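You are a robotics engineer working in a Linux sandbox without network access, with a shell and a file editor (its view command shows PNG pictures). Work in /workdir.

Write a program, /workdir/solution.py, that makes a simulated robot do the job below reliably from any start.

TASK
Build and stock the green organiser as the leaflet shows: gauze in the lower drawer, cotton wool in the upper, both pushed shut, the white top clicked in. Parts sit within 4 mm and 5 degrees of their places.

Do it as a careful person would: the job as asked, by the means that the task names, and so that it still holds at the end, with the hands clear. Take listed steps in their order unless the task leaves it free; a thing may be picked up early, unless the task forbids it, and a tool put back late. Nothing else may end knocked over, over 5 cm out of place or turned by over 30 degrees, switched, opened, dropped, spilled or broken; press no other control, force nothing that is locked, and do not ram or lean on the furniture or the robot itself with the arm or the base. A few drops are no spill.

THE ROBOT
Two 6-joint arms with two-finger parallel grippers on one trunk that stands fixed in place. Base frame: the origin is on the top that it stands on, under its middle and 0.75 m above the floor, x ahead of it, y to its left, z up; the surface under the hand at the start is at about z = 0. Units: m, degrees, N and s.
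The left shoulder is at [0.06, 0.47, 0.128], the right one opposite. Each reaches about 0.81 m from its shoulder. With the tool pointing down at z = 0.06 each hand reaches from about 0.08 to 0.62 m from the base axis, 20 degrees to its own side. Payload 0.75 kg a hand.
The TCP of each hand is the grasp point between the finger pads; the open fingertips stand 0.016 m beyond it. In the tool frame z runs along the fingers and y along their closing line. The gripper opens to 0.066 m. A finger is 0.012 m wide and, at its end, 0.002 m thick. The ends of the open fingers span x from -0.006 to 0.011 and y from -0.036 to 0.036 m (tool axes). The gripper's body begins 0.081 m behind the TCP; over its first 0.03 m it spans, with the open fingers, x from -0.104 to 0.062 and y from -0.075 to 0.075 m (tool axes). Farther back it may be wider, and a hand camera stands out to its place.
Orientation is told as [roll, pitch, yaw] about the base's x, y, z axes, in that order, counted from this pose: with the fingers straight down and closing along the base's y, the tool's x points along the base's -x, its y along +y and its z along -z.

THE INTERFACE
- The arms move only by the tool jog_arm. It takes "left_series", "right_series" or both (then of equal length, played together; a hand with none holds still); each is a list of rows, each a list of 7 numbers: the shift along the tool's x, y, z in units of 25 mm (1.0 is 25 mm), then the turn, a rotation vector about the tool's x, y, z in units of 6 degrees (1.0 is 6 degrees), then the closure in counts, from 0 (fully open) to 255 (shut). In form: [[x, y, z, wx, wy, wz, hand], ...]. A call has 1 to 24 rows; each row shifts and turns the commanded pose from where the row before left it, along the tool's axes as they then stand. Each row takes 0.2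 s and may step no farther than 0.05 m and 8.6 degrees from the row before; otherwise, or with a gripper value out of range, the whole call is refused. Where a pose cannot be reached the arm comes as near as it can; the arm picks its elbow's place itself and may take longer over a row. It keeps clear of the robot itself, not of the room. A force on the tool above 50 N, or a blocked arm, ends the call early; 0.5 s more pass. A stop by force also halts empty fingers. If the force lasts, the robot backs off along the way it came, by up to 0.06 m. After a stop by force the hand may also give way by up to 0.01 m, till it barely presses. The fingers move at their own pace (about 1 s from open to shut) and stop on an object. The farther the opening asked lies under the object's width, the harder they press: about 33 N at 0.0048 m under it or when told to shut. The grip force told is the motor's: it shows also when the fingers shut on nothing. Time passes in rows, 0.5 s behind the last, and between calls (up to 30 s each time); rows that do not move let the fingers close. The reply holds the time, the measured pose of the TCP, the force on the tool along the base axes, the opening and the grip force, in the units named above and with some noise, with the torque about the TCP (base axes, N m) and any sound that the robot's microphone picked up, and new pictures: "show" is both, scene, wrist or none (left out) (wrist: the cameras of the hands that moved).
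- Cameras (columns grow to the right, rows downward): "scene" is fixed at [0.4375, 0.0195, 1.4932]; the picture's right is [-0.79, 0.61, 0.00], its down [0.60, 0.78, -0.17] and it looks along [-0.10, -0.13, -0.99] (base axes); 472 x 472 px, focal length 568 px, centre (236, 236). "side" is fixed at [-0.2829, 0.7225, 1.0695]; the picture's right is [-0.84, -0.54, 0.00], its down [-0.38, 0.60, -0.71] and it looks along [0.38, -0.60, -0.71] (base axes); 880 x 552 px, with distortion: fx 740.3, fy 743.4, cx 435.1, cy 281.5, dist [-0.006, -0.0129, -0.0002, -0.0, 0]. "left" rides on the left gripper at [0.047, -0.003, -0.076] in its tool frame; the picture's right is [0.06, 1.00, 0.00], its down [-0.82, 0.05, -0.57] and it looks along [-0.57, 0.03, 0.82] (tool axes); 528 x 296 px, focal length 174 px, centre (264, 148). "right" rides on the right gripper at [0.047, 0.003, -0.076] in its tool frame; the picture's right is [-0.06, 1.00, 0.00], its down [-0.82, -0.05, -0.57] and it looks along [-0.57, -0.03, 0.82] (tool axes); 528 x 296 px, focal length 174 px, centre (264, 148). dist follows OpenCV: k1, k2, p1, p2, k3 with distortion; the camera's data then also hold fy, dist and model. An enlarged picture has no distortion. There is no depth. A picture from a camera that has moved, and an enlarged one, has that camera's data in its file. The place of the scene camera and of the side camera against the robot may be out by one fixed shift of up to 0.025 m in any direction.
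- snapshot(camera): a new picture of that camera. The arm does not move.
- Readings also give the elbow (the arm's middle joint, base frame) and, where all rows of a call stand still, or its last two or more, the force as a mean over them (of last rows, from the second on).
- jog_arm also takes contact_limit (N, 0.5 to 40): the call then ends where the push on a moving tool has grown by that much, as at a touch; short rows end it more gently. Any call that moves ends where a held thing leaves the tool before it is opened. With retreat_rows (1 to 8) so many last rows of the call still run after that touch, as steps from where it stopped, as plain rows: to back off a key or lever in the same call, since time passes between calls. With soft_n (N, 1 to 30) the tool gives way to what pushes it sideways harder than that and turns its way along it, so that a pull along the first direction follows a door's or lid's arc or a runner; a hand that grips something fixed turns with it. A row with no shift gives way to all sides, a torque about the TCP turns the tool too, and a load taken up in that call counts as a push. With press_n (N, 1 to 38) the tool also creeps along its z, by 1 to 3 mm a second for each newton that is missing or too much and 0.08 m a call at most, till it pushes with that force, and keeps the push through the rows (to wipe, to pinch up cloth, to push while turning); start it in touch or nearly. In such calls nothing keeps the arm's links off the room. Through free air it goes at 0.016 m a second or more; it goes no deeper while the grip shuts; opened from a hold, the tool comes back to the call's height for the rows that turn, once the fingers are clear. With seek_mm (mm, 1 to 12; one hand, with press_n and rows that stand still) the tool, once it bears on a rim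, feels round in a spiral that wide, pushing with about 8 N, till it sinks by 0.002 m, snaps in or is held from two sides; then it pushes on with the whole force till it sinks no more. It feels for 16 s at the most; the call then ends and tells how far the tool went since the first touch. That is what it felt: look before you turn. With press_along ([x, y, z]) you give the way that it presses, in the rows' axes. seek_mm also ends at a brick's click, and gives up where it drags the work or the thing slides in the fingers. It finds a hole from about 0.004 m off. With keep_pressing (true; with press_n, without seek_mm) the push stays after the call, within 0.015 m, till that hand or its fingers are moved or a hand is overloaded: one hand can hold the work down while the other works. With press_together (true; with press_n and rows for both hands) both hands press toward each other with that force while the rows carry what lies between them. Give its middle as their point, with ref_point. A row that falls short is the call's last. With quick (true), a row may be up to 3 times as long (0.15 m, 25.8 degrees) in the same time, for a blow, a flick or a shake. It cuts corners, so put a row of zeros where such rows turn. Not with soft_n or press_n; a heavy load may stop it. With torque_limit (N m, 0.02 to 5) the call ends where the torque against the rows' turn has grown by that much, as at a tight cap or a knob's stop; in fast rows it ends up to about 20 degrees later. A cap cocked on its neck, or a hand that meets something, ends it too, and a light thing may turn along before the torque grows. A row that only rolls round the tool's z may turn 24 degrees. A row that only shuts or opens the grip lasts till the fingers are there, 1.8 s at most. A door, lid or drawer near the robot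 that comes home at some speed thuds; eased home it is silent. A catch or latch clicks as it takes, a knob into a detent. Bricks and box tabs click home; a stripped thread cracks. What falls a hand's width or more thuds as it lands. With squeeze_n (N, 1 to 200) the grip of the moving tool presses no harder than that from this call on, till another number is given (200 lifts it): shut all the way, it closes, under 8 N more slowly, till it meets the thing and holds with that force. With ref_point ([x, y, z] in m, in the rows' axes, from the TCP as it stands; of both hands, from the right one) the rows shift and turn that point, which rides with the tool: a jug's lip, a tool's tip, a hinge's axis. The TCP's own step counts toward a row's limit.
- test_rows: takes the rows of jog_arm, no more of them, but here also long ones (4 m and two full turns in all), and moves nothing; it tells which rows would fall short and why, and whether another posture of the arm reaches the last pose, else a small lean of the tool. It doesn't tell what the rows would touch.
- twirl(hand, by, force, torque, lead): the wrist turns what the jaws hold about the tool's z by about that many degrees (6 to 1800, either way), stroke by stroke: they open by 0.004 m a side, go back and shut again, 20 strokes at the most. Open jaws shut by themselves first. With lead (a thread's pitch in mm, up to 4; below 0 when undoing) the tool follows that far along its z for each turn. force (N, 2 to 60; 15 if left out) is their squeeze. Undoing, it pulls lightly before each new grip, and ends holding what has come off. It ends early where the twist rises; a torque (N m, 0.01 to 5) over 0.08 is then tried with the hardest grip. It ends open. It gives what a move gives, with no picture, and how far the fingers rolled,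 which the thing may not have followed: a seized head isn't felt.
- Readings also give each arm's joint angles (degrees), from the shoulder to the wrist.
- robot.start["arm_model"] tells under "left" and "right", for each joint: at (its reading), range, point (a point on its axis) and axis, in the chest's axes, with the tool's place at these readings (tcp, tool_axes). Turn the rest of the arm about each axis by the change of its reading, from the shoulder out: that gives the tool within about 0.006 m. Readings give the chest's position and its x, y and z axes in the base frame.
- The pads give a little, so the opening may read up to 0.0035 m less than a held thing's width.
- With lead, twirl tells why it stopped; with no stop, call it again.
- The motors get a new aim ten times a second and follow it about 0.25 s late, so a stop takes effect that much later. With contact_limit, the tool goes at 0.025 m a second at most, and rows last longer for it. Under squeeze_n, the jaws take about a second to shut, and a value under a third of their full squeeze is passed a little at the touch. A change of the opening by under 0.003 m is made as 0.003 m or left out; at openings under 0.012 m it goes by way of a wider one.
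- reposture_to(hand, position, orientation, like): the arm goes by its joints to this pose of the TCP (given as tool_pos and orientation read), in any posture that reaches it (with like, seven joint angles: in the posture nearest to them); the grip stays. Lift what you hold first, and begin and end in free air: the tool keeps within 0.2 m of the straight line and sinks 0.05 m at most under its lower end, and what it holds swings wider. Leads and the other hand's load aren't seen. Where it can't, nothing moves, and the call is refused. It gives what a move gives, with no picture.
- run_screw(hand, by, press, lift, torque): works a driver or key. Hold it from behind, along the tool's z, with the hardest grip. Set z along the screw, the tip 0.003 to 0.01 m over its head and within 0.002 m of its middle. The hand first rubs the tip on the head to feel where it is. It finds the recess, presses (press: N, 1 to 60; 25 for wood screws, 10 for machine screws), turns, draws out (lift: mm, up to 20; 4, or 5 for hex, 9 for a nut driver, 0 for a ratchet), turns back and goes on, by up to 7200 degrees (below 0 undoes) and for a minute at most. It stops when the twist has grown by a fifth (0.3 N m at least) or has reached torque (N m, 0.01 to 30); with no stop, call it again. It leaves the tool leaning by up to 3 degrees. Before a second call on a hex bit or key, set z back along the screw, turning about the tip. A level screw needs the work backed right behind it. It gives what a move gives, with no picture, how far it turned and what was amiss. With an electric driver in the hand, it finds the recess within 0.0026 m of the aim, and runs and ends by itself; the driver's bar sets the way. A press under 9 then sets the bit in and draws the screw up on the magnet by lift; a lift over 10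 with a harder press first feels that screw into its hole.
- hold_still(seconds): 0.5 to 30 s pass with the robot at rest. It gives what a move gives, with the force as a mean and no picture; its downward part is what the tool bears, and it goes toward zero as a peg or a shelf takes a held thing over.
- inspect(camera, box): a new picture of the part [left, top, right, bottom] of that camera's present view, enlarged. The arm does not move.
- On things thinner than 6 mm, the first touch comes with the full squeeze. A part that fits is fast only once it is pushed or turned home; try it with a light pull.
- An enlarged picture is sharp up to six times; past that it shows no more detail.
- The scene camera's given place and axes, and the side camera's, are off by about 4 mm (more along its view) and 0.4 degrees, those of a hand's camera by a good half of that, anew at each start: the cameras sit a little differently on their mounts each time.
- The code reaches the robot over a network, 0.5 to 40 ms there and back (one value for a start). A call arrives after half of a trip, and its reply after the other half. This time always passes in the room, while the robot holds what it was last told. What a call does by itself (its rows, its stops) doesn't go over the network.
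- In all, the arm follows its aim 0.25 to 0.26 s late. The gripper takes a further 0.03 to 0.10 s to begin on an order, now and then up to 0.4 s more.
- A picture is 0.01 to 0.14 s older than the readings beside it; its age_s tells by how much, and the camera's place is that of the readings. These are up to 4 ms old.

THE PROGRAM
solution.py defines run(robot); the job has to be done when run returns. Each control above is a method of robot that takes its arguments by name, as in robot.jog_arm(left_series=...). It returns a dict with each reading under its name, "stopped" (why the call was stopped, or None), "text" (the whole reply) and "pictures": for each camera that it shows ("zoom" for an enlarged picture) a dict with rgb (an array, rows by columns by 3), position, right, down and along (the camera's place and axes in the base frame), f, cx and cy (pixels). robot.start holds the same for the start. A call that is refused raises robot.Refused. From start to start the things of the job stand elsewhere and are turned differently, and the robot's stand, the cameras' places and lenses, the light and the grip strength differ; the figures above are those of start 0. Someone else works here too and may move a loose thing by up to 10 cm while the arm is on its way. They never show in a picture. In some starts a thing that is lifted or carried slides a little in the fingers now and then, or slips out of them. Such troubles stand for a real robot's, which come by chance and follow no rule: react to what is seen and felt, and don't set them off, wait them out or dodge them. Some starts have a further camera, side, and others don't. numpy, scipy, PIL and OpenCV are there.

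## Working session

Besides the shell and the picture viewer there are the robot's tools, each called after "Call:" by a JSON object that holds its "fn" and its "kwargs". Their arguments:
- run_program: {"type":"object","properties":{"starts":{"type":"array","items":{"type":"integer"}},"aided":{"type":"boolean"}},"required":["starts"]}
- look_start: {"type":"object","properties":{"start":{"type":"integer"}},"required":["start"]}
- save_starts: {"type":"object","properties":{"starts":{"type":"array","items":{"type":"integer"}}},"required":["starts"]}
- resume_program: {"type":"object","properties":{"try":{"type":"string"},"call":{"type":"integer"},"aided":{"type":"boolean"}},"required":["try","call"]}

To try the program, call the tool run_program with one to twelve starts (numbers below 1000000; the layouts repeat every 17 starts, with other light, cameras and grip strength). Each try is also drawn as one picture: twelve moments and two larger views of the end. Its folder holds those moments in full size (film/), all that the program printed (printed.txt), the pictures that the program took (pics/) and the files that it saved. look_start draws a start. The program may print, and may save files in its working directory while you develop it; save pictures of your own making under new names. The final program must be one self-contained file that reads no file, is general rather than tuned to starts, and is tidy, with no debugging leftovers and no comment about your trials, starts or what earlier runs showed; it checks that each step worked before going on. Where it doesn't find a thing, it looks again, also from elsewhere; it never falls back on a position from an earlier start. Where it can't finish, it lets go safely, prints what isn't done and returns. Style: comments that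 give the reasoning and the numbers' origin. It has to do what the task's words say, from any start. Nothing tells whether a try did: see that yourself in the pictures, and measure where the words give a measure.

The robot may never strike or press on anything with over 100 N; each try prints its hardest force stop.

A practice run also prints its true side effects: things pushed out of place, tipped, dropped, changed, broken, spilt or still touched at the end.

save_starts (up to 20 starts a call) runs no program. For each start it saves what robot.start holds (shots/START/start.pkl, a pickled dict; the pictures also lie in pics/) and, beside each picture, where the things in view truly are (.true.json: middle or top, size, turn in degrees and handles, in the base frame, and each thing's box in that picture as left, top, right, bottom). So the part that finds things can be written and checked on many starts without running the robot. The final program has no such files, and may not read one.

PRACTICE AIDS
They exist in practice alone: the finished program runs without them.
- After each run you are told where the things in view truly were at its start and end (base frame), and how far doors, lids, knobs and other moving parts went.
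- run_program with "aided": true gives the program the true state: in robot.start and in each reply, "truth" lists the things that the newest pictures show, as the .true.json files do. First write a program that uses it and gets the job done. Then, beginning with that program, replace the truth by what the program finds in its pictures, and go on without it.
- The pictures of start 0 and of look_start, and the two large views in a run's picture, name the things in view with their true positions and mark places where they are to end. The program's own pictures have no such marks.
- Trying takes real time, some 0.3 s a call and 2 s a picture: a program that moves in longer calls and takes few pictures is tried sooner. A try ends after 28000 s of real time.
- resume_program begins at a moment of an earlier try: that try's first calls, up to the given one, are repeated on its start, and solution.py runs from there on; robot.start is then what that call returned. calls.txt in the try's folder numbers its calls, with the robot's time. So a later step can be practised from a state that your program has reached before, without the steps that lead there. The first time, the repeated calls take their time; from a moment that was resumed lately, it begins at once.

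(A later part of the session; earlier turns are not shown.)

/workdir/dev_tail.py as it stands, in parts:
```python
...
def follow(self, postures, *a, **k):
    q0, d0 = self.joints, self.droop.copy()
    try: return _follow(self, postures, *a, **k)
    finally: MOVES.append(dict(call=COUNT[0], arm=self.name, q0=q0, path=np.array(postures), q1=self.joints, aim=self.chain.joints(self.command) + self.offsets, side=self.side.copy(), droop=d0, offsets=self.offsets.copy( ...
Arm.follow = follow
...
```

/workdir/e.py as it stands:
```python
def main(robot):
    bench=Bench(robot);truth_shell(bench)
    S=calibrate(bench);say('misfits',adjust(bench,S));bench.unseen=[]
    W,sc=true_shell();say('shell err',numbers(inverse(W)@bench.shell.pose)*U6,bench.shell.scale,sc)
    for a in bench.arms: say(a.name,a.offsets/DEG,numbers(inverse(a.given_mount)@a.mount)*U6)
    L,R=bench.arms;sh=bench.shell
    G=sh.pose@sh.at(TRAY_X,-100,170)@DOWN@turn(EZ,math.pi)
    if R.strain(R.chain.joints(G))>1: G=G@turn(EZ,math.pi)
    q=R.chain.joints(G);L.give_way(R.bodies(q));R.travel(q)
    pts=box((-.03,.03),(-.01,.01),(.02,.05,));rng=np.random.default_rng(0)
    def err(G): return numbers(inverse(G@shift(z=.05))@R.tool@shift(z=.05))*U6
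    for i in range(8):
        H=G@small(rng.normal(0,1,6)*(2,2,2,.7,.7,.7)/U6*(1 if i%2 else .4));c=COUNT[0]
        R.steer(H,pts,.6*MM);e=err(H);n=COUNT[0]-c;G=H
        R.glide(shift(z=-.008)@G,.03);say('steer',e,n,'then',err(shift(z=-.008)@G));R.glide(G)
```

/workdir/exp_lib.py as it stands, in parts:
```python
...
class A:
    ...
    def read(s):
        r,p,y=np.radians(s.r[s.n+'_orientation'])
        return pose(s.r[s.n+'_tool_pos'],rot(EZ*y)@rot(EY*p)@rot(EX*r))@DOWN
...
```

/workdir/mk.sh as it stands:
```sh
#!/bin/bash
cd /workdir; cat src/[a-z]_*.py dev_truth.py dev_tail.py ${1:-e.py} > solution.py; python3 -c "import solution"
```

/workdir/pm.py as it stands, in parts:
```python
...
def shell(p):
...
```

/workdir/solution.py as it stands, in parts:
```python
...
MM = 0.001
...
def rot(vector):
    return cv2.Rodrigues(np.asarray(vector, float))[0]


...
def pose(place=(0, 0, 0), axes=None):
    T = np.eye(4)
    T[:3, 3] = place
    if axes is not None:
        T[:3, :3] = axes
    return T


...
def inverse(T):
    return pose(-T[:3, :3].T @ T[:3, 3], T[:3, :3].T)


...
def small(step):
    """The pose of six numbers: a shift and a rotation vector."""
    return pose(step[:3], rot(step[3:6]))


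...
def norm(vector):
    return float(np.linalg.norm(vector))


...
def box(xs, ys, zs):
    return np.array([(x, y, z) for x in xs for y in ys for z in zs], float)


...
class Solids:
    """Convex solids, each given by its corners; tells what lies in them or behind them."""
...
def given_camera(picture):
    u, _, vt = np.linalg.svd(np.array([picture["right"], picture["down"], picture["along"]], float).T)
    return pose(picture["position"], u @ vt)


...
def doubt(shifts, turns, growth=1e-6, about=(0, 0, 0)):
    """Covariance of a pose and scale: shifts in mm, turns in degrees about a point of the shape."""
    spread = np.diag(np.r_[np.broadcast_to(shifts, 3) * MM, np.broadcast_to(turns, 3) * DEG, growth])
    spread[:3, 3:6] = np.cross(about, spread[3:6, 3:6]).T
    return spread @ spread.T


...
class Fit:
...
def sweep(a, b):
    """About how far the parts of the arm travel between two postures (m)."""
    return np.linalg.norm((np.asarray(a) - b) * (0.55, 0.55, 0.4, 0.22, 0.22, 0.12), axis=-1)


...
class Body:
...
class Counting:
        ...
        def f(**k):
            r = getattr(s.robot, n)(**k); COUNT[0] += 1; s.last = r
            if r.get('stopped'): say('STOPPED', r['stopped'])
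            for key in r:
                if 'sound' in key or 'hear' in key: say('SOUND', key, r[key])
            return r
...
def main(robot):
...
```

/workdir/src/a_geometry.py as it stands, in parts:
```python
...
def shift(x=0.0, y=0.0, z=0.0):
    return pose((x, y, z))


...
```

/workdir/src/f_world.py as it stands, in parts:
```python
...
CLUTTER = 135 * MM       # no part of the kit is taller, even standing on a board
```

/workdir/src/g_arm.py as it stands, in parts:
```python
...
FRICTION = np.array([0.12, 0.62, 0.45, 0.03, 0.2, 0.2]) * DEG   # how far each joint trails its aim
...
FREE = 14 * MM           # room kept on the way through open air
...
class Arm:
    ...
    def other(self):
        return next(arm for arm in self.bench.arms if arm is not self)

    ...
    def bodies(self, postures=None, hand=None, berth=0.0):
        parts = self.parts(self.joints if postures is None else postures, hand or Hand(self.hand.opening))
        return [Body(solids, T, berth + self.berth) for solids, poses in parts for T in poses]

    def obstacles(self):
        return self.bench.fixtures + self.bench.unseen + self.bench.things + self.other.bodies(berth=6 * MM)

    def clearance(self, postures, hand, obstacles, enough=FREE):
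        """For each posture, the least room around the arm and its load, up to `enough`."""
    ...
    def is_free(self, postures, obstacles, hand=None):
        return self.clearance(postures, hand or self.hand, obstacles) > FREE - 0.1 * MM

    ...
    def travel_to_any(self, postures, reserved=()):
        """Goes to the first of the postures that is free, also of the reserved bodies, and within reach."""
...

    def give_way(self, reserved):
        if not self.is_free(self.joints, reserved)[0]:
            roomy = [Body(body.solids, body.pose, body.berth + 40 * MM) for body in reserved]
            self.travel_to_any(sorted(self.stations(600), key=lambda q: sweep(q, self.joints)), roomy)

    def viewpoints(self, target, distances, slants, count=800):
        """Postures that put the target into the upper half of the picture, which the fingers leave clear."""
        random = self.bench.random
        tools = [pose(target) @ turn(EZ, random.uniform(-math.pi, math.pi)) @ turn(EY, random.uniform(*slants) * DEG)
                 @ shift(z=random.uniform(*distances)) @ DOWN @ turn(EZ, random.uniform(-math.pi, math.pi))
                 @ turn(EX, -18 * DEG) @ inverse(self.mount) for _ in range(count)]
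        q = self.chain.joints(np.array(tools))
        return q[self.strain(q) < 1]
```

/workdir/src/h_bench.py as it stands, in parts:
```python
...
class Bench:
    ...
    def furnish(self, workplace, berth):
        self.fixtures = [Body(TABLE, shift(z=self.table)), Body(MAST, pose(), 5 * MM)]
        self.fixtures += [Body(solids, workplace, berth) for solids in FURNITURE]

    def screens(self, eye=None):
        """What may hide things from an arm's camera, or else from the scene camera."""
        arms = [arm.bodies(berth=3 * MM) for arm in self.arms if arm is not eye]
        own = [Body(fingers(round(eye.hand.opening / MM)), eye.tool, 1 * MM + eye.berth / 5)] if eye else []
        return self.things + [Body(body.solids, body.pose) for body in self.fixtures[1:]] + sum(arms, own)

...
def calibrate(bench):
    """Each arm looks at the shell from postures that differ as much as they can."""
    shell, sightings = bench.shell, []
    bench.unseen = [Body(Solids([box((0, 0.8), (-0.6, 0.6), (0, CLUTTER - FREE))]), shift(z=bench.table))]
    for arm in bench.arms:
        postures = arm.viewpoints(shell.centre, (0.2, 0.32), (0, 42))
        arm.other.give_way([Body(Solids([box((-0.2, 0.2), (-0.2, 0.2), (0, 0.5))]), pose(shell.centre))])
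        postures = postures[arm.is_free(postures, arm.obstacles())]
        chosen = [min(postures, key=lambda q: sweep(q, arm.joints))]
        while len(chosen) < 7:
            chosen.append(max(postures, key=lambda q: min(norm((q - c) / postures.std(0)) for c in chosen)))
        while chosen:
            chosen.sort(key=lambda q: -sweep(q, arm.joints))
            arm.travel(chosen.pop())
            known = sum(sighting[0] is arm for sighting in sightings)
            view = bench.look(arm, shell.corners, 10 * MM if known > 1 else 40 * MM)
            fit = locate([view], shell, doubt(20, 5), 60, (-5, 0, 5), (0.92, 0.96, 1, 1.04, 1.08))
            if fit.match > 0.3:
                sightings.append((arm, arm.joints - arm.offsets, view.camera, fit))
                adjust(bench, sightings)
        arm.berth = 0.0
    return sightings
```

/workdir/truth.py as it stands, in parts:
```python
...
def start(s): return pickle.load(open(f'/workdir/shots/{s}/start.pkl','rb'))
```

Call:
{"fn": "run_program", "kwargs": {"starts": [1,3]}}

```text
start 1: the program ran to its end; ended at 0 s after 0 calls; force stops 0; side effects: none; picture: runs/012_start1/film.png
truly, at the start (base frame, m): green organiser shell middle [0.387, -0.067, 0.049], turned -89.0 degrees; tall long divider middle [0.326, -0.334, 0.04], turned -90.0 degrees; low long divider middle [0.271, -0.334, 0.029], turned -90.0 degrees; tall short divider middle [0.216, -0.402, 0.037], turned -90.0 degrees; low short divider middle [0.215, -0.264, 0.027], turned -90.0 degrees; low short divider middle [0.216, -0.333, 0.027], turned -90.0 degrees; surgical spirit bottle middle [0.277, -0.481, 0.055], turned 156.0 degrees; green drawer middle [0.268, 0.237, 0.027], turned -91.0 degrees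; green drawer middle [0.2, 0.066, 0.025], turned 13.0 degrees; gauze pack middle [0.514, 0.144, 0.017], turned -59.0 degrees; folded cotton wool middle [0.446, 0.326, 0.017], turned 2.0 degrees; organiser top middle [0.434, -0.397, 0.015], turned -160.0 degrees; binder clip middle [0.277, -0.483, 0.396], turned -9.0 degrees; binder clip jaw middle [0.276, -0.49, 0.404], turned to -0.0 degrees (shut 0.0, open 40.0); white plastic pouch middle [0.314, 0.447, 0.005]; muscle gel tube middle [0.338, -0.565, 0.443], turned -179.0 degrees
truly, at the end (base frame, m): green organiser shell middle [0.387, -0.067, 0.049], turned -89.0 degrees; tall long divider middle [0.326, -0.334, 0.04], turned -90.0 degrees; low long divider middle [0.271, -0.334, 0.029], turned -90.0 degrees; tall short divider middle [0.216, -0.402, 0.037], turned -90.0 degrees; low short divider middle [0.215, -0.264, 0.027], turned -90.0 degrees; low short divider middle [0.216, -0.333, 0.027], turned -90.0 degrees; surgical spirit bottle middle [0.277, -0.481, 0.055], turned 156.0 degrees; green drawer middle [0.268, 0.237, 0.027], turned -91.0 degrees; green drawer middle [0.2, 0.066, 0.025], turned 13.0 degrees; gauze pack middle [0.514, 0.144, 0.017], turned -59.0 degrees; folded cotton wool middle [0.446, 0.326, 0.017], turned 2.0 degrees; organiser top middle [0.434, -0.397, 0.015], turned -160.0 degrees; binder clip middle [0.277, -0.483, 0.396], turned -9.0 degrees; binder clip jaw middle [0.276, -0.49, 0.404], turned to -0.0 degrees (shut 0.0, open 40.0); white plastic pouch middle [0.314, 0.447, 0.005]; muscle gel tube middle [0.338, -0.565, 0.443], turned -179.0 degrees
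truly, parts that move: binder clip jaw turns from 0 (shut) to 40 (open) degrees: -0 at the start, -0 to -0 on the way, -0 at the end

start 3: the program ran to its end; ended at 0 s after 0 calls; force stops 0; side effects: none; picture: runs/012_start3/film.png
truly, at the start (base frame, m): green organiser shell middle [0.419, -0.051, 0.055], turned -88.0 degrees; tall long divider middle [0.364, -0.351, 0.045], turned -90.0 degrees; low long divider middle [0.301, -0.35, 0.033], turned -91.0 degrees; tall short divider middle [0.239, -0.425, 0.042], turned -91.0 degrees; low short divider middle [0.24, -0.272, 0.031], turned -91.0 degrees; low short divider middle [0.24, -0.348, 0.031], turned -91.0 degrees; surgical spirit bottle middle [0.362, -0.242, 0.07], turned 6.0 degrees; green drawer middle [0.261, 0.222, 0.03], turned 91.0 degrees; green drawer middle [0.206, -0.068, 0.021], turned 9.0 degrees; gauze pack middle [0.501, 0.169, 0.02], turned 59.0 degrees; folded cotton wool middle [0.498, 0.308, 0.022], turned 82.0 degrees; organiser top middle [0.482, -0.418, 0.017], turned 154.0 degrees; binder clip middle [0.311, -0.477, 0.396], turned -8.0 degrees; divider board middle [0.368, -0.351, 0.011], turned -91.0 degrees; binder clip jaw middle [0.31, -0.483, 0.404], turned to -0.0 degrees (shut 0.0, open 40.0); drawer board middle [0.375, 0.241, 0.003], turned -87.0 degrees
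truly, at the end (base frame, m): green organiser shell middle [0.419, -0.051, 0.055], turned -88.0 degrees; tall long divider middle [0.364, -0.351, 0.045], turned -90.0 degrees; low long divider middle [0.301, -0.35, 0.033], turned -91.0 degrees; tall short divider middle [0.239, -0.425, 0.042], turned -91.0 degrees; low short divider middle [0.24, -0.272, 0.031], turned -91.0 degrees; low short divider middle [0.24, -0.348, 0.031], turned -91.0 degrees; surgical spirit bottle middle [0.362, -0.242, 0.07], turned 6.0 degrees; green drawer middle [0.261, 0.222, 0.03], turned 91.0 degrees; green drawer middle [0.206, -0.068, 0.021], turned 9.0 degrees; gauze pack middle [0.501, 0.169, 0.02], turned 59.0 degrees; folded cotton wool middle [0.498, 0.308, 0.022], turned 82.0 degrees; organiser top middle [0.482, -0.418, 0.017], turned 154.0 degrees; binder clip middle [0.311, -0.477, 0.396], turned -8.0 degrees; divider board middle [0.368, -0.351, 0.011], turned -91.0 degrees; binder clip jaw middle [0.31, -0.483, 0.404], turned to -0.0 degrees (shut 0.0, open 40.0); drawer board middle [0.375, 0.241, 0.003], turned -87.0 degrees
truly, parts that move: binder clip jaw turns from 0 (shut) to 40 (open) degrees: -0 at the start, -0 to -0 on the way, -0 at the end
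```

```bash
cd /workdir && grep . runs/012_start1/printed.txt; grep . runs/012_start3/printed.txt
```

```text
Traceback (most recent call last):
  File "solution.py", line 1173, in run
    try: main(Counting(robot))
         ~~~~^^^^^^^^^^^^^^^^^
  File "solution.py", line 1178, in main
    S=calibrate(bench);say('misfits',adjust(bench,S));bench.unseen=[]
  File "solution.py", line 1103, in calibrate
    arm.other.give_way([Body(Solids([box((-0.2, 0.2), (-0.2, 0.2), (0, 0.5))]), pose(shell.centre))])
    ~~~~~~~~~~~~~~~~~~^^^^^^^^^^^^^^^^^^^^^^^^^^^^^^^^^^^^^^^^^^^^^^^^^^^^^^^^^^^^^^^^^^^^^^^^^^^^^^^
  File "solution.py", line 993, in give_way
    self.travel_to_any(sorted(self.stations(600), key=lambda q: sweep(q, self.joints)), roomy)
    ~~~~~~~~~~~~~~~~~~^^^^^^^^^^^^^^^^^^^^^^^^^^^^^^^^^^^^^^^^^^^^^^^^^^^^^^^^^^^^^^^^^^^^^^^^
  File "solution.py", line 988, in travel_to_any
    raise Setback(f"no free place for the {self.name} arm")
<run_path>.Setback: no free place for the right arm
[   1s c0] end
Traceback (most recent call last):
  File "solution.py", line 1173, in run
    try: main(Counting(robot))
         ~~~~^^^^^^^^^^^^^^^^^
  File "solution.py", line 1178, in main
    S=calibrate(bench);say('misfits',adjust(bench,S));bench.unseen=[]
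  File "solution.py", line 1103, in calibrate
    arm.other.give_way([Body(Solids([box((-0.2, 0.2), (-0.2, 0.2), (0, 0.5))]), pose(shell.centre))])
    ~~~~~~~~~~~~~~~~~~^^^^^^^^^^^^^^^^^^^^^^^^^^^^^^^^^^^^^^^^^^^^^^^^^^^^^^^^^^^^^^^^^^^^^^^^^^^^^^^
  File "solution.py", line 993, in give_way
    self.travel_to_any(sorted(self.stations(600), key=lambda q: sweep(q, self.joints)), roomy)
    ~~~~~~~~~~~~~~~~~~^^^^^^^^^^^^^^^^^^^^^^^^^^^^^^^^^^^^^^^^^^^^^^^^^^^^^^^^^^^^^^^^^^^^^^^^
  File "solution.py", line 988, in travel_to_any
    raise Setback(f"no free place for the {self.name} arm")
<run_path>.Setback: no free place for the right arm
[   1s c0] end
```

```bash
cd /workdir && python3 - <<'E'
s=open('src/g_arm.py').read()
old=s[s.index("    def give_way("):s.index("    def viewpoints(")]
s=s.replace(old,'''    def give_way(self, reserved):
        """Leaves the reserved bodies' space, if it can with 50 mm to spare."""
        if not self.is_free(self.joints, reserved)[0]:
            stations = self.stations(800)
            room = self.clearance(stations, self.hand, reserved, 50 * MM)
            self.travel_to_any(stations[np.argsort(sweep(stations, self.joints) - 10 * room)], reserved)

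''')
s=s.replace('''        return self.bench.fixtures + self.bench.unseen + self.bench.things + self.other.bodies(berth=6 * MM)
''','''        return self.bench.bodies() + self.other.bodies(berth=6 * MM)
''')
open('src/g_arm.py','w').write(s)
s=open('src/h_bench.py').read()
s=s.replace('''        arm.other.give_way([Body(Solids([box((-0.2, 0.2), (-0.2, 0.2), (0, 0.5))]), pose(shell.centre))])
''','').replace("postures[arm.is_free(postures, arm.obstacles())]","postures[arm.is_free(postures, bench.bodies())]")
s=s.replace('''        while chosen:
''','''        arm.other.give_way(arm.bodies(chosen, berth=6 * MM))
        while chosen:
''')
s=s.replace('''    def screens(self''','''    def bodies(self, but=None):
        return [body for body in self.fixtures + self.unseen + self.things if body is not but]

    def screens(self''')
s=s.replace('''        self.fixtures += [Body(solids, workplace, berth)''','''        self.fixtures += [Body(solids, workplace, berth)''')
open('src/h_bench.py','w').write(s)
E
cat > fake.py <<'E'
"""kinematic stand-in for the robot: python3 fake.py layouts..."""
import sys,os,time,numpy as np
sys.path.insert(0,'/workdir');import truth
os.makedirs('/tmp/fake',exist_ok=True);os.chdir('/tmp/fake')
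import solution as S
class Fake:
    class Refused(Exception): pass
    def __init__(s,n):
        s.start=truth.start(n);s.r=dict(s.start);s.T={};s.M={};s.r['time']=0
        for a in('left','right'):
            r,p,y=np.radians(s.r[a+'_orientation']);s.T[a]=S.pose(s.r[a+'_tool_pos'],S.rot(S.EZ*y)@S.rot(S.EY*p)@S.rot(S.EX*r))@S.DOWN
            s.M[a]=S.inverse(s.T[a])@S.given_camera(s.start['pictures'][a])
    def hold_still(s,seconds): return dict(s.r)
    def jog_arm(s,**k):
        for a in s.T:
            rows=k.get(a+'_series',[]);assert len(rows)<=24
            for row in rows:
                v=np.array(row[:6])*S.ROW_UNITS;assert S.norm(v[:3])<.05 and S.norm(v[3:])<8.6*S.DEG,row
                s.T[a]=s.T[a]@S.small(v);s.r[a+'_gripper_width']=.066*(1-row[6]/255);s.r['time']+=.2
                if row[6]==255: s.r[a+'_gripper_width']=getattr(S,'FAKE_WIDTH',0)
            s.r[a+'_tool_pos']=s.T[a][:3,3].copy();s.r[a+'_orientation']=S.Rotation.from_matrix((s.T[a]@S.DOWN)[:3,:3]).as_euler('xyz',degrees=True)
        s.r['time']+=.5;return dict(s.r)
    def inspect(s,camera,box):
        p=dict(s.start['pictures'][camera]);h,w=p['rgb'].shape[:2];assert 0<=box[0]<box[2]<=w and 0<=box[1]<box[3]<=h,box
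        z=w/(box[2]-box[0]);p.update(f=p['f']*z,cx=(p['cx']-box[0])*z,cy=(p['cy']-box[1])*z)
        if camera in s.T: C=s.T[camera]@s.M[camera];p.update(position=C[:3,3],right=C[:3,0],down=C[:3,1],along=C[:3,2])
        return dict(pictures=dict(zoom=p),stopped=None)
S.FRICTION[:]=0;S.FAKE=True
S.locate=lambda views,thing,*a,**k: S.Fit(thing.pose,thing.scale,.8,300,S.doubt(.3,.1))
if __name__=='__main__':
    for n in map(int,sys.argv[1:]):
        S.START=n;S.T0=time.time();S.COUNT[0]=0;print('=== layout',n);f=Fake(n)
        try: S.main(S.Counting(f))
        except Exception: S.traceback.print_exc(file=sys.stdout,limit=-4)
        print('robot time',round(f.r['time']),'cpu',round(time.time()-S.T0))
E
./mk.sh; python3 fake.py 1 3 | cut -c1-150 | grep -v steer
```

```text
=== layout 1
Traceback (most recent call last):
  File "/workdir/fake.py", line 33, in <module>
    try: S.main(S.Counting(f))
         ~~~~~~^^^^^^^^^^^^^^^
  File "/workdir/solution.py", line 1183, in main
    S=calibrate(bench);say('misfits',adjust(bench,S));bench.unseen=[]
  File "/workdir/solution.py", line 1109, in calibrate
    chosen = [min(postures, key=lambda q: sweep(q, arm.joints))]
              ~~~^^^^^^^^^^^^^^^^^^^^^^^^^^^^^^^^^^^^^^^^^^^^^^
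ValueError: min() iterable argument is empty
robot time 0 cpu 0
=== layout 3
Traceback (most recent call last):
  File "/workdir/fake.py", line 33, in <module>
    try: S.main(S.Counting(f))
         ~~~~~~^^^^^^^^^^^^^^^
  File "/workdir/solution.py", line 1183, in main
    S=calibrate(bench);say('misfits',adjust(bench,S));bench.unseen=[]
  File "/workdir/solution.py", line 1109, in calibrate
    chosen = [min(postures, key=lambda q: sweep(q, arm.joints))]
              ~~~^^^^^^^^^^^^^^^^^^^^^^^^^^^^^^^^^^^^^^^^^^^^^^
ValueError: min() iterable argument is empty
robot time 0 cpu 0
```

```bash
cd /workdir && python3 - <<'E'
s=open('src/h_bench.py').read()
s=s.replace("Body(Solids([box((0, 0.8), (-0.6, 0.6), (0, CLUTTER - FREE))]), shift(z=bench.table))","Body(ANYWHERE, shift(z=bench.table - FREE))")
open('src/h_bench.py','w').write(s)
open('src/f_world.py','a').write('''ANYWHERE = Solids([box((0.18, 0.8), (-0.6, 0.6), (0, CLUTTER)), box((0, 0.18), (-0.34, 0.34), (0, CLUTTER))])
''')
E
./mk.sh; python3 fake.py $(seq 0 16) | cut -c1-150 | grep -v "steer\|left \[\|right \[\|shell err"
```

```text
=== layout 0
Traceback (most recent call last):
  File "/workdir/solution.py", line 1116, in calibrate
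    arm.travel(chosen.pop())
    ~~~~~~~~~~^^^^^^^^^^^^^^
  File "/workdir/solution.py", line 978, in travel
    self.swing(q)
    ~~~~~~~~~~^^^
  File "/workdir/solution.py", line 890, in swing
    self.follow(self.joints + np.outer(np.cumsum(speed) / speed.sum(), end - self.joints))
    ~~~~~~~~~~~^^^^^^^^^^^^^^^^^^^^^^^^^^^^^^^^^^^^^^^^^^^^^^^^^^^^^^^^^^^^^^^^^^^^^^^^^^^
  File "/workdir/solution.py", line 1172, in follow
    finally: MOVES.append(dict(call=COUNT[0], arm=self.name, q0=q0, path=np.array(postures), q1=self.joints, aim=self.chain.joints(self.command) + sel
                                                                                                                                                      
AttributeError: 'Arm' object has no attribute 'side'. Did you mean: 'glide'?
robot time 3 cpu 0
=== layout 1
Traceback (most recent call last):
  File "/workdir/solution.py", line 1116, in calibrate
    arm.travel(chosen.pop())
    ~~~~~~~~~~^^^^^^^^^^^^^^
  File "/workdir/solution.py", line 978, in travel
    self.swing(q)
    ~~~~~~~~~~^^^
  File "/workdir/solution.py", line 890, in swing
    self.follow(self.joints + np.outer(np.cumsum(speed) / speed.sum(), end - self.joints))
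    ~~~~~~~~~~~^^^^^^^^^^^^^^^^^^^^^^^^^^^^^^^^^^^^^^^^^^^^^^^^^^^^^^^^^^^^^^^^^^^^^^^^^^^
  File "/workdir/solution.py", line 1172, in follow
    finally: MOVES.append(dict(call=COUNT[0], arm=self.name, q0=q0, path=np.array(postures), q1=self.joints, aim=self.chain.joints(self.command) + sel
                                                                                                                                                      
AttributeError: 'Arm' object has no attribute 'side'. Did you mean: 'glide'?
robot time 5 cpu 0
=== layout 2
Traceback (most recent call last):
  File "/workdir/solution.py", line 1116, in calibrate
    arm.travel(chosen.pop())
    ~~~~~~~~~~^^^^^^^^^^^^^^
  File "/workdir/solution.py", line 978, in travel
    self.swing(q)
    ~~~~~~~~~~^^^
  File "/workdir/solution.py", line 890, in swing
    self.follow(self.joints + np.outer(np.cumsum(speed) / speed.sum(), end - self.joints))
    ~~~~~~~~~~~^^^^^^^^^^^^^^^^^^^^^^^^^^^^^^^^^^^^^^^^^^^^^^^^^^^^^^^^^^^^^^^^^^^^^^^^^^^
  File "/workdir/solution.py", line 1172, in follow
    finally: MOVES.append(dict(call=COUNT[0], arm=self.name, q0=q0, path=np.array(postures), q1=self.joints, aim=self.chain.joints(self.command) + sel
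                                                                                                                                                      
AttributeError: 'Arm' object has no attribute 'side'. Did you mean: 'glide'?
robot time 5 cpu 0
=== layout 3
Traceback (most recent call last):
  File "/workdir/solution.py", line 1116, in calibrate
    arm.travel(chosen.pop())
    ~~~~~~~~~~^^^^^^^^^^^^^^
  File "/workdir/solution.py", line 978, in travel
    self.swing(q)
    ~~~~~~~~~~^^^
  File "/workdir/solution.py", line 890, in swing
    self.follow(self.joints + np.outer(np.cumsum(speed) / speed.sum(), end - self.joints))
    ~~~~~~~~~~~^^^^^^^^^^^^^^^^^^^^^^^^^^^^^^^^^^^^^^^^^^^^^^^^^^^^^^^^^^^^^^^^^^^^^^^^^^^
  File "/workdir/solution.py", line 1172, in follow
    finally: MOVES.append(dict(call=COUNT[0], arm=self.name, q0=q0, path=np.array(postures), q1=self.joints, aim=self.chain.joints(self.command) + sel
                                                                                                                                                      
AttributeError: 'Arm' object has no attribute 'side'. Did you mean: 'glide'?
robot time 3 cpu 0
=== layout 4
Traceback (most recent call last):
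  File "/workdir/solution.py", line 1116, in calibrate
    arm.travel(chosen.pop())
    ~~~~~~~~~~^^^^^^^^^^^^^^
  File "/workdir/solution.py", line 978, in travel
    self.swing(q)
    ~~~~~~~~~~^^^
  File "/workdir/solution.py", line 890, in swing
    self.follow(self.joints + np.outer(np.cumsum(speed) / speed.sum(), end - self.joints))
    ~~~~~~~~~~~^^^^^^^^^^^^^^^^^^^^^^^^^^^^^^^^^^^^^^^^^^^^^^^^^^^^^^^^^^^^^^^^^^^^^^^^^^^
  File "/workdir/solution.py", line 1172, in follow
    finally: MOVES.append(dict(call=COUNT[0], arm=self.name, q0=q0, path=np.array(postures), q1=self.joints, aim=self.chain.joints(self.command) + sel
                                                                                                                                                      
AttributeError: 'Arm' object has no attribute 'side'. Did you mean: 'glide'?
robot time 2 cpu 0
=== layout 5
Traceback (most recent call last):
  File "/workdir/solution.py", line 986, in travel_to_any
    return self.travel(q)
           ~~~~~~~~~~~^^^
  File "/workdir/solution.py", line 978, in travel
    self.swing(q)
    ~~~~~~~~~~^^^
  File "/workdir/solution.py", line 890, in swing
    self.follow(self.joints + np.outer(np.cumsum(speed) / speed.sum(), end - self.joints))
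    ~~~~~~~~~~~^^^^^^^^^^^^^^^^^^^^^^^^^^^^^^^^^^^^^^^^^^^^^^^^^^^^^^^^^^^^^^^^^^^^^^^^^^^
  File "/workdir/solution.py", line 1172, in follow
    finally: MOVES.append(dict(call=COUNT[0], arm=self.name, q0=q0, path=np.array(postures), q1=self.joints, aim=self.chain.joints(self.command) + sel
                                                                                                                                                      
AttributeError: 'Arm' object has no attribute 'side'. Did you mean: 'glide'?
robot time 3 cpu 1
=== layout 6
Traceback (most recent call last):
  File "/workdir/solution.py", line 1116, in calibrate
    arm.travel(chosen.pop())
    ~~~~~~~~~~^^^^^^^^^^^^^^
  File "/workdir/solution.py", line 978, in travel
    self.swing(q)
    ~~~~~~~~~~^^^
  File "/workdir/solution.py", line 890, in swing
    self.follow(self.joints + np.outer(np.cumsum(speed) / speed.sum(), end - self.joints))
    ~~~~~~~~~~~^^^^^^^^^^^^^^^^^^^^^^^^^^^^^^^^^^^^^^^^^^^^^^^^^^^^^^^^^^^^^^^^^^^^^^^^^^^
  File "/workdir/solution.py", line 1172, in follow
    finally: MOVES.append(dict(call=COUNT[0], arm=self.name, q0=q0, path=np.array(postures), q1=self.joints, aim=self.chain.joints(self.command) + sel
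                                                                                                                                                      
AttributeError: 'Arm' object has no attribute 'side'. Did you mean: 'glide'?
robot time 2 cpu 0
=== layout 7
Traceback (most recent call last):
  File "/workdir/solution.py", line 1116, in calibrate
    arm.travel(chosen.pop())
    ~~~~~~~~~~^^^^^^^^^^^^^^
  File "/workdir/solution.py", line 978, in travel
    self.swing(q)
    ~~~~~~~~~~^^^
  File "/workdir/solution.py", line 890, in swing
    self.follow(self.joints + np.outer(np.cumsum(speed) / speed.sum(), end - self.joints))
    ~~~~~~~~~~~^^^^^^^^^^^^^^^^^^^^^^^^^^^^^^^^^^^^^^^^^^^^^^^^^^^^^^^^^^^^^^^^^^^^^^^^^^^
  File "/workdir/solution.py", line 1172, in follow
    finally: MOVES.append(dict(call=COUNT[0], arm=self.name, q0=q0, path=np.array(postures), q1=self.joints, aim=self.chain.joints(self.command) + sel
                                                                                                                                                      
AttributeError: 'Arm' object has no attribute 'side'. Did you mean: 'glide'?
robot time 5 cpu 0
=== layout 8
Traceback (most recent call last):
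  File "/workdir/solution.py", line 1116, in calibrate
    arm.travel(chosen.pop())
    ~~~~~~~~~~^^^^^^^^^^^^^^
  File "/workdir/solution.py", line 978, in travel
    self.swing(q)
    ~~~~~~~~~~^^^
  File "/workdir/solution.py", line 890, in swing
    self.follow(self.joints + np.outer(np.cumsum(speed) / speed.sum(), end - self.joints))
    ~~~~~~~~~~~^^^^^^^^^^^^^^^^^^^^^^^^^^^^^^^^^^^^^^^^^^^^^^^^^^^^^^^^^^^^^^^^^^^^^^^^^^^
  File "/workdir/solution.py", line 1172, in follow
    finally: MOVES.append(dict(call=COUNT[0], arm=self.name, q0=q0, path=np.array(postures), q1=self.joints, aim=self.chain.joints(self.command) + sel
                                                                                                                                                      
AttributeError: 'Arm' object has no attribute 'side'. Did you mean: 'glide'?
robot time 3 cpu 0
=== layout 9
Traceback (most recent call last):
  File "/workdir/solution.py", line 1116, in calibrate
    arm.travel(chosen.pop())
    ~~~~~~~~~~^^^^^^^^^^^^^^
  File "/workdir/solution.py", line 978, in travel
    self.swing(q)
    ~~~~~~~~~~^^^
  File "/workdir/solution.py", line 890, in swing
    self.follow(self.joints + np.outer(np.cumsum(speed) / speed.sum(), end - self.joints))
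    ~~~~~~~~~~~^^^^^^^^^^^^^^^^^^^^^^^^^^^^^^^^^^^^^^^^^^^^^^^^^^^^^^^^^^^^^^^^^^^^^^^^^^^
  File "/workdir/solution.py", line 1172, in follow
    finally: MOVES.append(dict(call=COUNT[0], arm=self.name, q0=q0, path=np.array(postures), q1=self.joints, aim=self.chain.joints(self.command) + sel
                                                                                                                                                      
AttributeError: 'Arm' object has no attribute 'side'. Did you mean: 'glide'?
robot time 2 cpu 0
=== layout 10
Traceback (most recent call last):
  File "/workdir/solution.py", line 986, in travel_to_any
    return self.travel(q)
           ~~~~~~~~~~~^^^
  File "/workdir/solution.py", line 978, in travel
    self.swing(q)
    ~~~~~~~~~~^^^
  File "/workdir/solution.py", line 890, in swing
    self.follow(self.joints + np.outer(np.cumsum(speed) / speed.sum(), end - self.joints))
    ~~~~~~~~~~~^^^^^^^^^^^^^^^^^^^^^^^^^^^^^^^^^^^^^^^^^^^^^^^^^^^^^^^^^^^^^^^^^^^^^^^^^^^
  File "/workdir/solution.py", line 1172, in follow
    finally: MOVES.append(dict(call=COUNT[0], arm=self.name, q0=q0, path=np.array(postures), q1=self.joints, aim=self.chain.joints(self.command) + sel
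                                                                                                                                                      
AttributeError: 'Arm' object has no attribute 'side'. Did you mean: 'glide'?
robot time 2 cpu 1
=== layout 11
Traceback (most recent call last):
  File "/workdir/solution.py", line 1116, in calibrate
    arm.travel(chosen.pop())
    ~~~~~~~~~~^^^^^^^^^^^^^^
  File "/workdir/solution.py", line 978, in travel
    self.swing(q)
    ~~~~~~~~~~^^^
  File "/workdir/solution.py", line 890, in swing
    self.follow(self.joints + np.outer(np.cumsum(speed) / speed.sum(), end - self.joints))
    ~~~~~~~~~~~^^^^^^^^^^^^^^^^^^^^^^^^^^^^^^^^^^^^^^^^^^^^^^^^^^^^^^^^^^^^^^^^^^^^^^^^^^^
  File "/workdir/solution.py", line 1172, in follow
    finally: MOVES.append(dict(call=COUNT[0], arm=self.name, q0=q0, path=np.array(postures), q1=self.joints, aim=self.chain.joints(self.command) + sel
                                                                                                                                                      
AttributeError: 'Arm' object has no attribute 'side'. Did you mean: 'glide'?
robot time 5 cpu 0
=== layout 12
Traceback (most recent call last):
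  File "/workdir/solution.py", line 986, in travel_to_any
    return self.travel(q)
           ~~~~~~~~~~~^^^
  File "/workdir/solution.py", line 978, in travel
    self.swing(q)
    ~~~~~~~~~~^^^
  File "/workdir/solution.py", line 890, in swing
    self.follow(self.joints + np.outer(np.cumsum(speed) / speed.sum(), end - self.joints))
    ~~~~~~~~~~~^^^^^^^^^^^^^^^^^^^^^^^^^^^^^^^^^^^^^^^^^^^^^^^^^^^^^^^^^^^^^^^^^^^^^^^^^^^
  File "/workdir/solution.py", line 1172, in follow
    finally: MOVES.append(dict(call=COUNT[0], arm=self.name, q0=q0, path=np.array(postures), q1=self.joints, aim=self.chain.joints(self.command) + sel
                                                                                                                                                      
AttributeError: 'Arm' object has no attribute 'side'. Did you mean: 'glide'?
robot time 2 cpu 1
=== layout 13
Traceback (most recent call last):
  File "/workdir/solution.py", line 986, in travel_to_any
    return self.travel(q)
           ~~~~~~~~~~~^^^
  File "/workdir/solution.py", line 978, in travel
    self.swing(q)
    ~~~~~~~~~~^^^
  File "/workdir/solution.py", line 890, in swing
    self.follow(self.joints + np.outer(np.cumsum(speed) / speed.sum(), end - self.joints))
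    ~~~~~~~~~~~^^^^^^^^^^^^^^^^^^^^^^^^^^^^^^^^^^^^^^^^^^^^^^^^^^^^^^^^^^^^^^^^^^^^^^^^^^^
  File "/workdir/solution.py", line 1172, in follow
    finally: MOVES.append(dict(call=COUNT[0], arm=self.name, q0=q0, path=np.array(postures), q1=self.joints, aim=self.chain.joints(self.command) + sel
                                                                                                                                                      
AttributeError: 'Arm' object has no attribute 'side'. Did you mean: 'glide'?
robot time 3 cpu 1
=== layout 14
Traceback (most recent call last):
  File "/workdir/solution.py", line 1116, in calibrate
    arm.travel(chosen.pop())
    ~~~~~~~~~~^^^^^^^^^^^^^^
  File "/workdir/solution.py", line 978, in travel
    self.swing(q)
    ~~~~~~~~~~^^^
  File "/workdir/solution.py", line 890, in swing
    self.follow(self.joints + np.outer(np.cumsum(speed) / speed.sum(), end - self.joints))
    ~~~~~~~~~~~^^^^^^^^^^^^^^^^^^^^^^^^^^^^^^^^^^^^^^^^^^^^^^^^^^^^^^^^^^^^^^^^^^^^^^^^^^^
  File "/workdir/solution.py", line 1172, in follow
    finally: MOVES.append(dict(call=COUNT[0], arm=self.name, q0=q0, path=np.array(postures), q1=self.joints, aim=self.chain.joints(self.command) + sel
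                                                                                                                                                      
AttributeError: 'Arm' object has no attribute 'side'. Did you mean: 'glide'?
robot time 5 cpu 0
=== layout 15
Traceback (most recent call last):
  File "/workdir/solution.py", line 1116, in calibrate
    arm.travel(chosen.pop())
    ~~~~~~~~~~^^^^^^^^^^^^^^
  File "/workdir/solution.py", line 978, in travel
    self.swing(q)
    ~~~~~~~~~~^^^
  File "/workdir/solution.py", line 890, in swing
    self.follow(self.joints + np.outer(np.cumsum(speed) / speed.sum(), end - self.joints))
    ~~~~~~~~~~~^^^^^^^^^^^^^^^^^^^^^^^^^^^^^^^^^^^^^^^^^^^^^^^^^^^^^^^^^^^^^^^^^^^^^^^^^^^
  File "/workdir/solution.py", line 1172, in follow
    finally: MOVES.append(dict(call=COUNT[0], arm=self.name, q0=q0, path=np.array(postures), q1=self.joints, aim=self.chain.joints(self.command) + sel
                                                                                                                                                      
AttributeError: 'Arm' object has no attribute 'side'. Did you mean: 'glide'?
robot time 5 cpu 0
=== layout 16
Traceback (most recent call last):
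  File "/workdir/solution.py", line 1116, in calibrate
    arm.travel(chosen.pop())
    ~~~~~~~~~~^^^^^^^^^^^^^^
  File "/workdir/solution.py", line 978, in travel
    self.swing(q)
    ~~~~~~~~~~^^^
  File "/workdir/solution.py", line 890, in swing
    self.follow(self.joints + np.outer(np.cumsum(speed) / speed.sum(), end - self.joints))
    ~~~~~~~~~~~^^^^^^^^^^^^^^^^^^^^^^^^^^^^^^^^^^^^^^^^^^^^^^^^^^^^^^^^^^^^^^^^^^^^^^^^^^^
  File "/workdir/solution.py", line 1172, in follow
    finally: MOVES.append(dict(call=COUNT[0], arm=self.name, q0=q0, path=np.array(postures), q1=self.joints, aim=self.chain.joints(self.command) + sel
                                                                                                                                                      
AttributeError: 'Arm' object has no attribute 'side'. Did you mean: 'glide'?
robot time 5 cpu 0
```

```bash
cd /workdir && sed -i 's/ side=self.side.copy(),//' dev_tail.py && sed -i 's/except Exception: S.traceback.print_exc(file=sys.stdout,limit=-4)/except Exception as e: print("FAIL",repr(e)[:200],[(x.name,x.lineno) for x in S.traceback.extract_tb(e.__traceback__)[1:]])/' fake.py; ./mk.sh; python3 fake.py $(seq 0 16) | cut -c1-250 | grep  "FAIL\|robot time" | paste -s
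```

```text
robot time 151 cpu 5	robot time 103 cpu 2	robot time 106 cpu 2	robot time 100 cpu 2	robot time 105 cpu 2	robot time 114 cpu 2	robot time 100 cpu 2	robot time 115 cpu 2	robot time 124 cpu 2	robot time 119 cpu 3	robot time 110 cpu 2	robot time 101 cpu 2	robot time 126 cpu 4	robot time 104 cpu 3	robot time 103 cpu 3	robot time 114 cpu 2	robot time 121 cpu 3
```

Call:
{"fn": "run_program", "kwargs": {"starts": [1,3]}}

```text
start 1: the program ran to its end; ended at 137 s after 74 calls; force stops 0; side effects: none; picture: runs/013_start1/film.png
truly, at the start (base frame, m): green organiser shell middle [0.387, -0.067, 0.049], turned -89.0 degrees; tall long divider middle [0.326, -0.334, 0.04], turned -90.0 degrees; low long divider middle [0.271, -0.334, 0.029], turned -90.0 degrees; tall short divider middle [0.216, -0.402, 0.037], turned -90.0 degrees; low short divider middle [0.215, -0.264, 0.027], turned -90.0 degrees; low short divider middle [0.216, -0.333, 0.027], turned -90.0 degrees; surgical spirit bottle middle [0.277, -0.481, 0.055], turned 156.0 degrees; green drawer middle [0.268, 0.237, 0.027], turned -91.0 degrees; green drawer middle [0.2, 0.066, 0.025], turned 13.0 degrees; gauze pack middle [0.514, 0.144, 0.017], turned -59.0 degrees; folded cotton wool middle [0.446, 0.326, 0.017], turned 2.0 degrees; organiser top middle [0.434, -0.397, 0.015], turned -160.0 degrees; binder clip middle [0.277, -0.483, 0.396], turned -9.0 degrees; binder clip jaw middle [0.276, -0.49, 0.404], turned to -0.0 degrees (shut 0.0, open 40.0); white plastic pouch middle [0.314, 0.447, 0.005]; muscle gel tube middle [0.338, -0.565, 0.443], turned -179.0 degrees
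truly, at the end (base frame, m): green organiser shell middle [0.387, -0.067, 0.049], turned -89.0 degrees; tall long divider middle [0.326, -0.334, 0.04], turned -90.0 degrees; low long divider middle [0.271, -0.334, 0.029], turned -90.0 degrees; tall short divider middle [0.216, -0.402, 0.037], turned -90.0 degrees; low short divider middle [0.215, -0.264, 0.027], turned -90.0 degrees; low short divider middle [0.216, -0.333, 0.027], turned -90.0 degrees; surgical spirit bottle middle [0.277, -0.481, 0.055], turned 156.0 degrees; green drawer middle [0.268, 0.237, 0.027], turned -91.0 degrees; green drawer middle [0.2, 0.066, 0.025], turned 13.0 degrees; gauze pack middle [0.514, 0.144, 0.017], turned -59.0 degrees; folded cotton wool middle [0.446, 0.326, 0.017], turned 2.0 degrees; organiser top middle [0.434, -0.397, 0.015], turned -160.0 degrees; divider board middle [0.331, -0.334, 0.009], turned -90.0 degrees; drawer board middle [0.364, 0.2, 0.003], turned -91.0 degrees; organiser leaflet middle [0.638, -0.241, 0.132], turned -87.0 degrees; white plastic pouch middle [0.314, 0.447, 0.005]
truly, parts that move: binder clip jaw turns from 0 (shut) to 40 (open) degrees: -0 at the start, -0 to -0 on the way, -0 at the end

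start 3: the program ran to its end; ended at 136 s after 77 calls; force stops 0; side effects: none; picture: runs/013_start3/film.png
truly, at the start (base frame, m): green organiser shell middle [0.419, -0.051, 0.055], turned -88.0 degrees; tall long divider middle [0.364, -0.351, 0.045], turned -90.0 degrees; low long divider middle [0.301, -0.35, 0.033], turned -91.0 degrees; tall short divider middle [0.239, -0.425, 0.042], turned -91.0 degrees; low short divider middle [0.24, -0.272, 0.031], turned -91.0 degrees; low short divider middle [0.24, -0.348, 0.031], turned -91.0 degrees; surgical spirit bottle middle [0.362, -0.242, 0.07], turned 6.0 degrees; green drawer middle [0.261, 0.222, 0.03], turned 91.0 degrees; green drawer middle [0.206, -0.068, 0.021], turned 9.0 degrees; gauze pack middle [0.501, 0.169, 0.02], turned 59.0 degrees; folded cotton wool middle [0.498, 0.308, 0.022], turned 82.0 degrees; organiser top middle [0.482, -0.418, 0.017], turned 154.0 degrees; binder clip middle [0.311, -0.477, 0.396], turned -8.0 degrees; divider board middle [0.368, -0.351, 0.011], turned -91.0 degrees; binder clip jaw middle [0.31, -0.483, 0.404], turned to -0.0 degrees (shut 0.0, open 40.0); drawer board middle [0.375, 0.241, 0.003], turned -87.0 degrees
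truly, at the end (base frame, m): green organiser shell middle [0.419, -0.051, 0.055], turned -88.0 degrees; tall long divider middle [0.364, -0.351, 0.045], turned -90.0 degrees; low long divider middle [0.301, -0.35, 0.033], turned -91.0 degrees; tall short divider middle [0.239, -0.425, 0.042], turned -91.0 degrees; low short divider middle [0.24, -0.272, 0.031], turned -91.0 degrees; low short divider middle [0.24, -0.348, 0.031], turned -91.0 degrees; surgical spirit bottle middle [0.362, -0.242, 0.07], turned 6.0 degrees; green drawer middle [0.261, 0.222, 0.03], turned 91.0 degrees; green drawer middle [0.206, -0.068, 0.021], turned 9.0 degrees; gauze pack middle [0.501, 0.169, 0.02], turned 59.0 degrees; folded cotton wool middle [0.498, 0.308, 0.022], turned 82.0 degrees; organiser top middle [0.482, -0.418, 0.017], turned 154.0 degrees; drawer board middle [0.375, 0.241, 0.003], turned -87.0 degrees; clear tape middle [0.321, 0.388, 0.008]; white plastic pouch middle [0.319, 0.454, 0.005]; cotton wool middle [0.319, 0.458, 0.005], its own corners [[0.256, 0.52, 0.003], [0.261, 0.39, 0.003], [0.384, 0.394, 0.002], [0.378, 0.526, 0.003]], 100% lying open
truly, parts that move: binder clip jaw turns from 0 (shut) to 40 (open) degrees: -0 at the start, -0 to -0 on the way, -0 at the end; upper organiser drawer slides from 0 (shut) to 127 (open) mm: 0 at the start, 0 to 0 on the way, 0 at the end
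```

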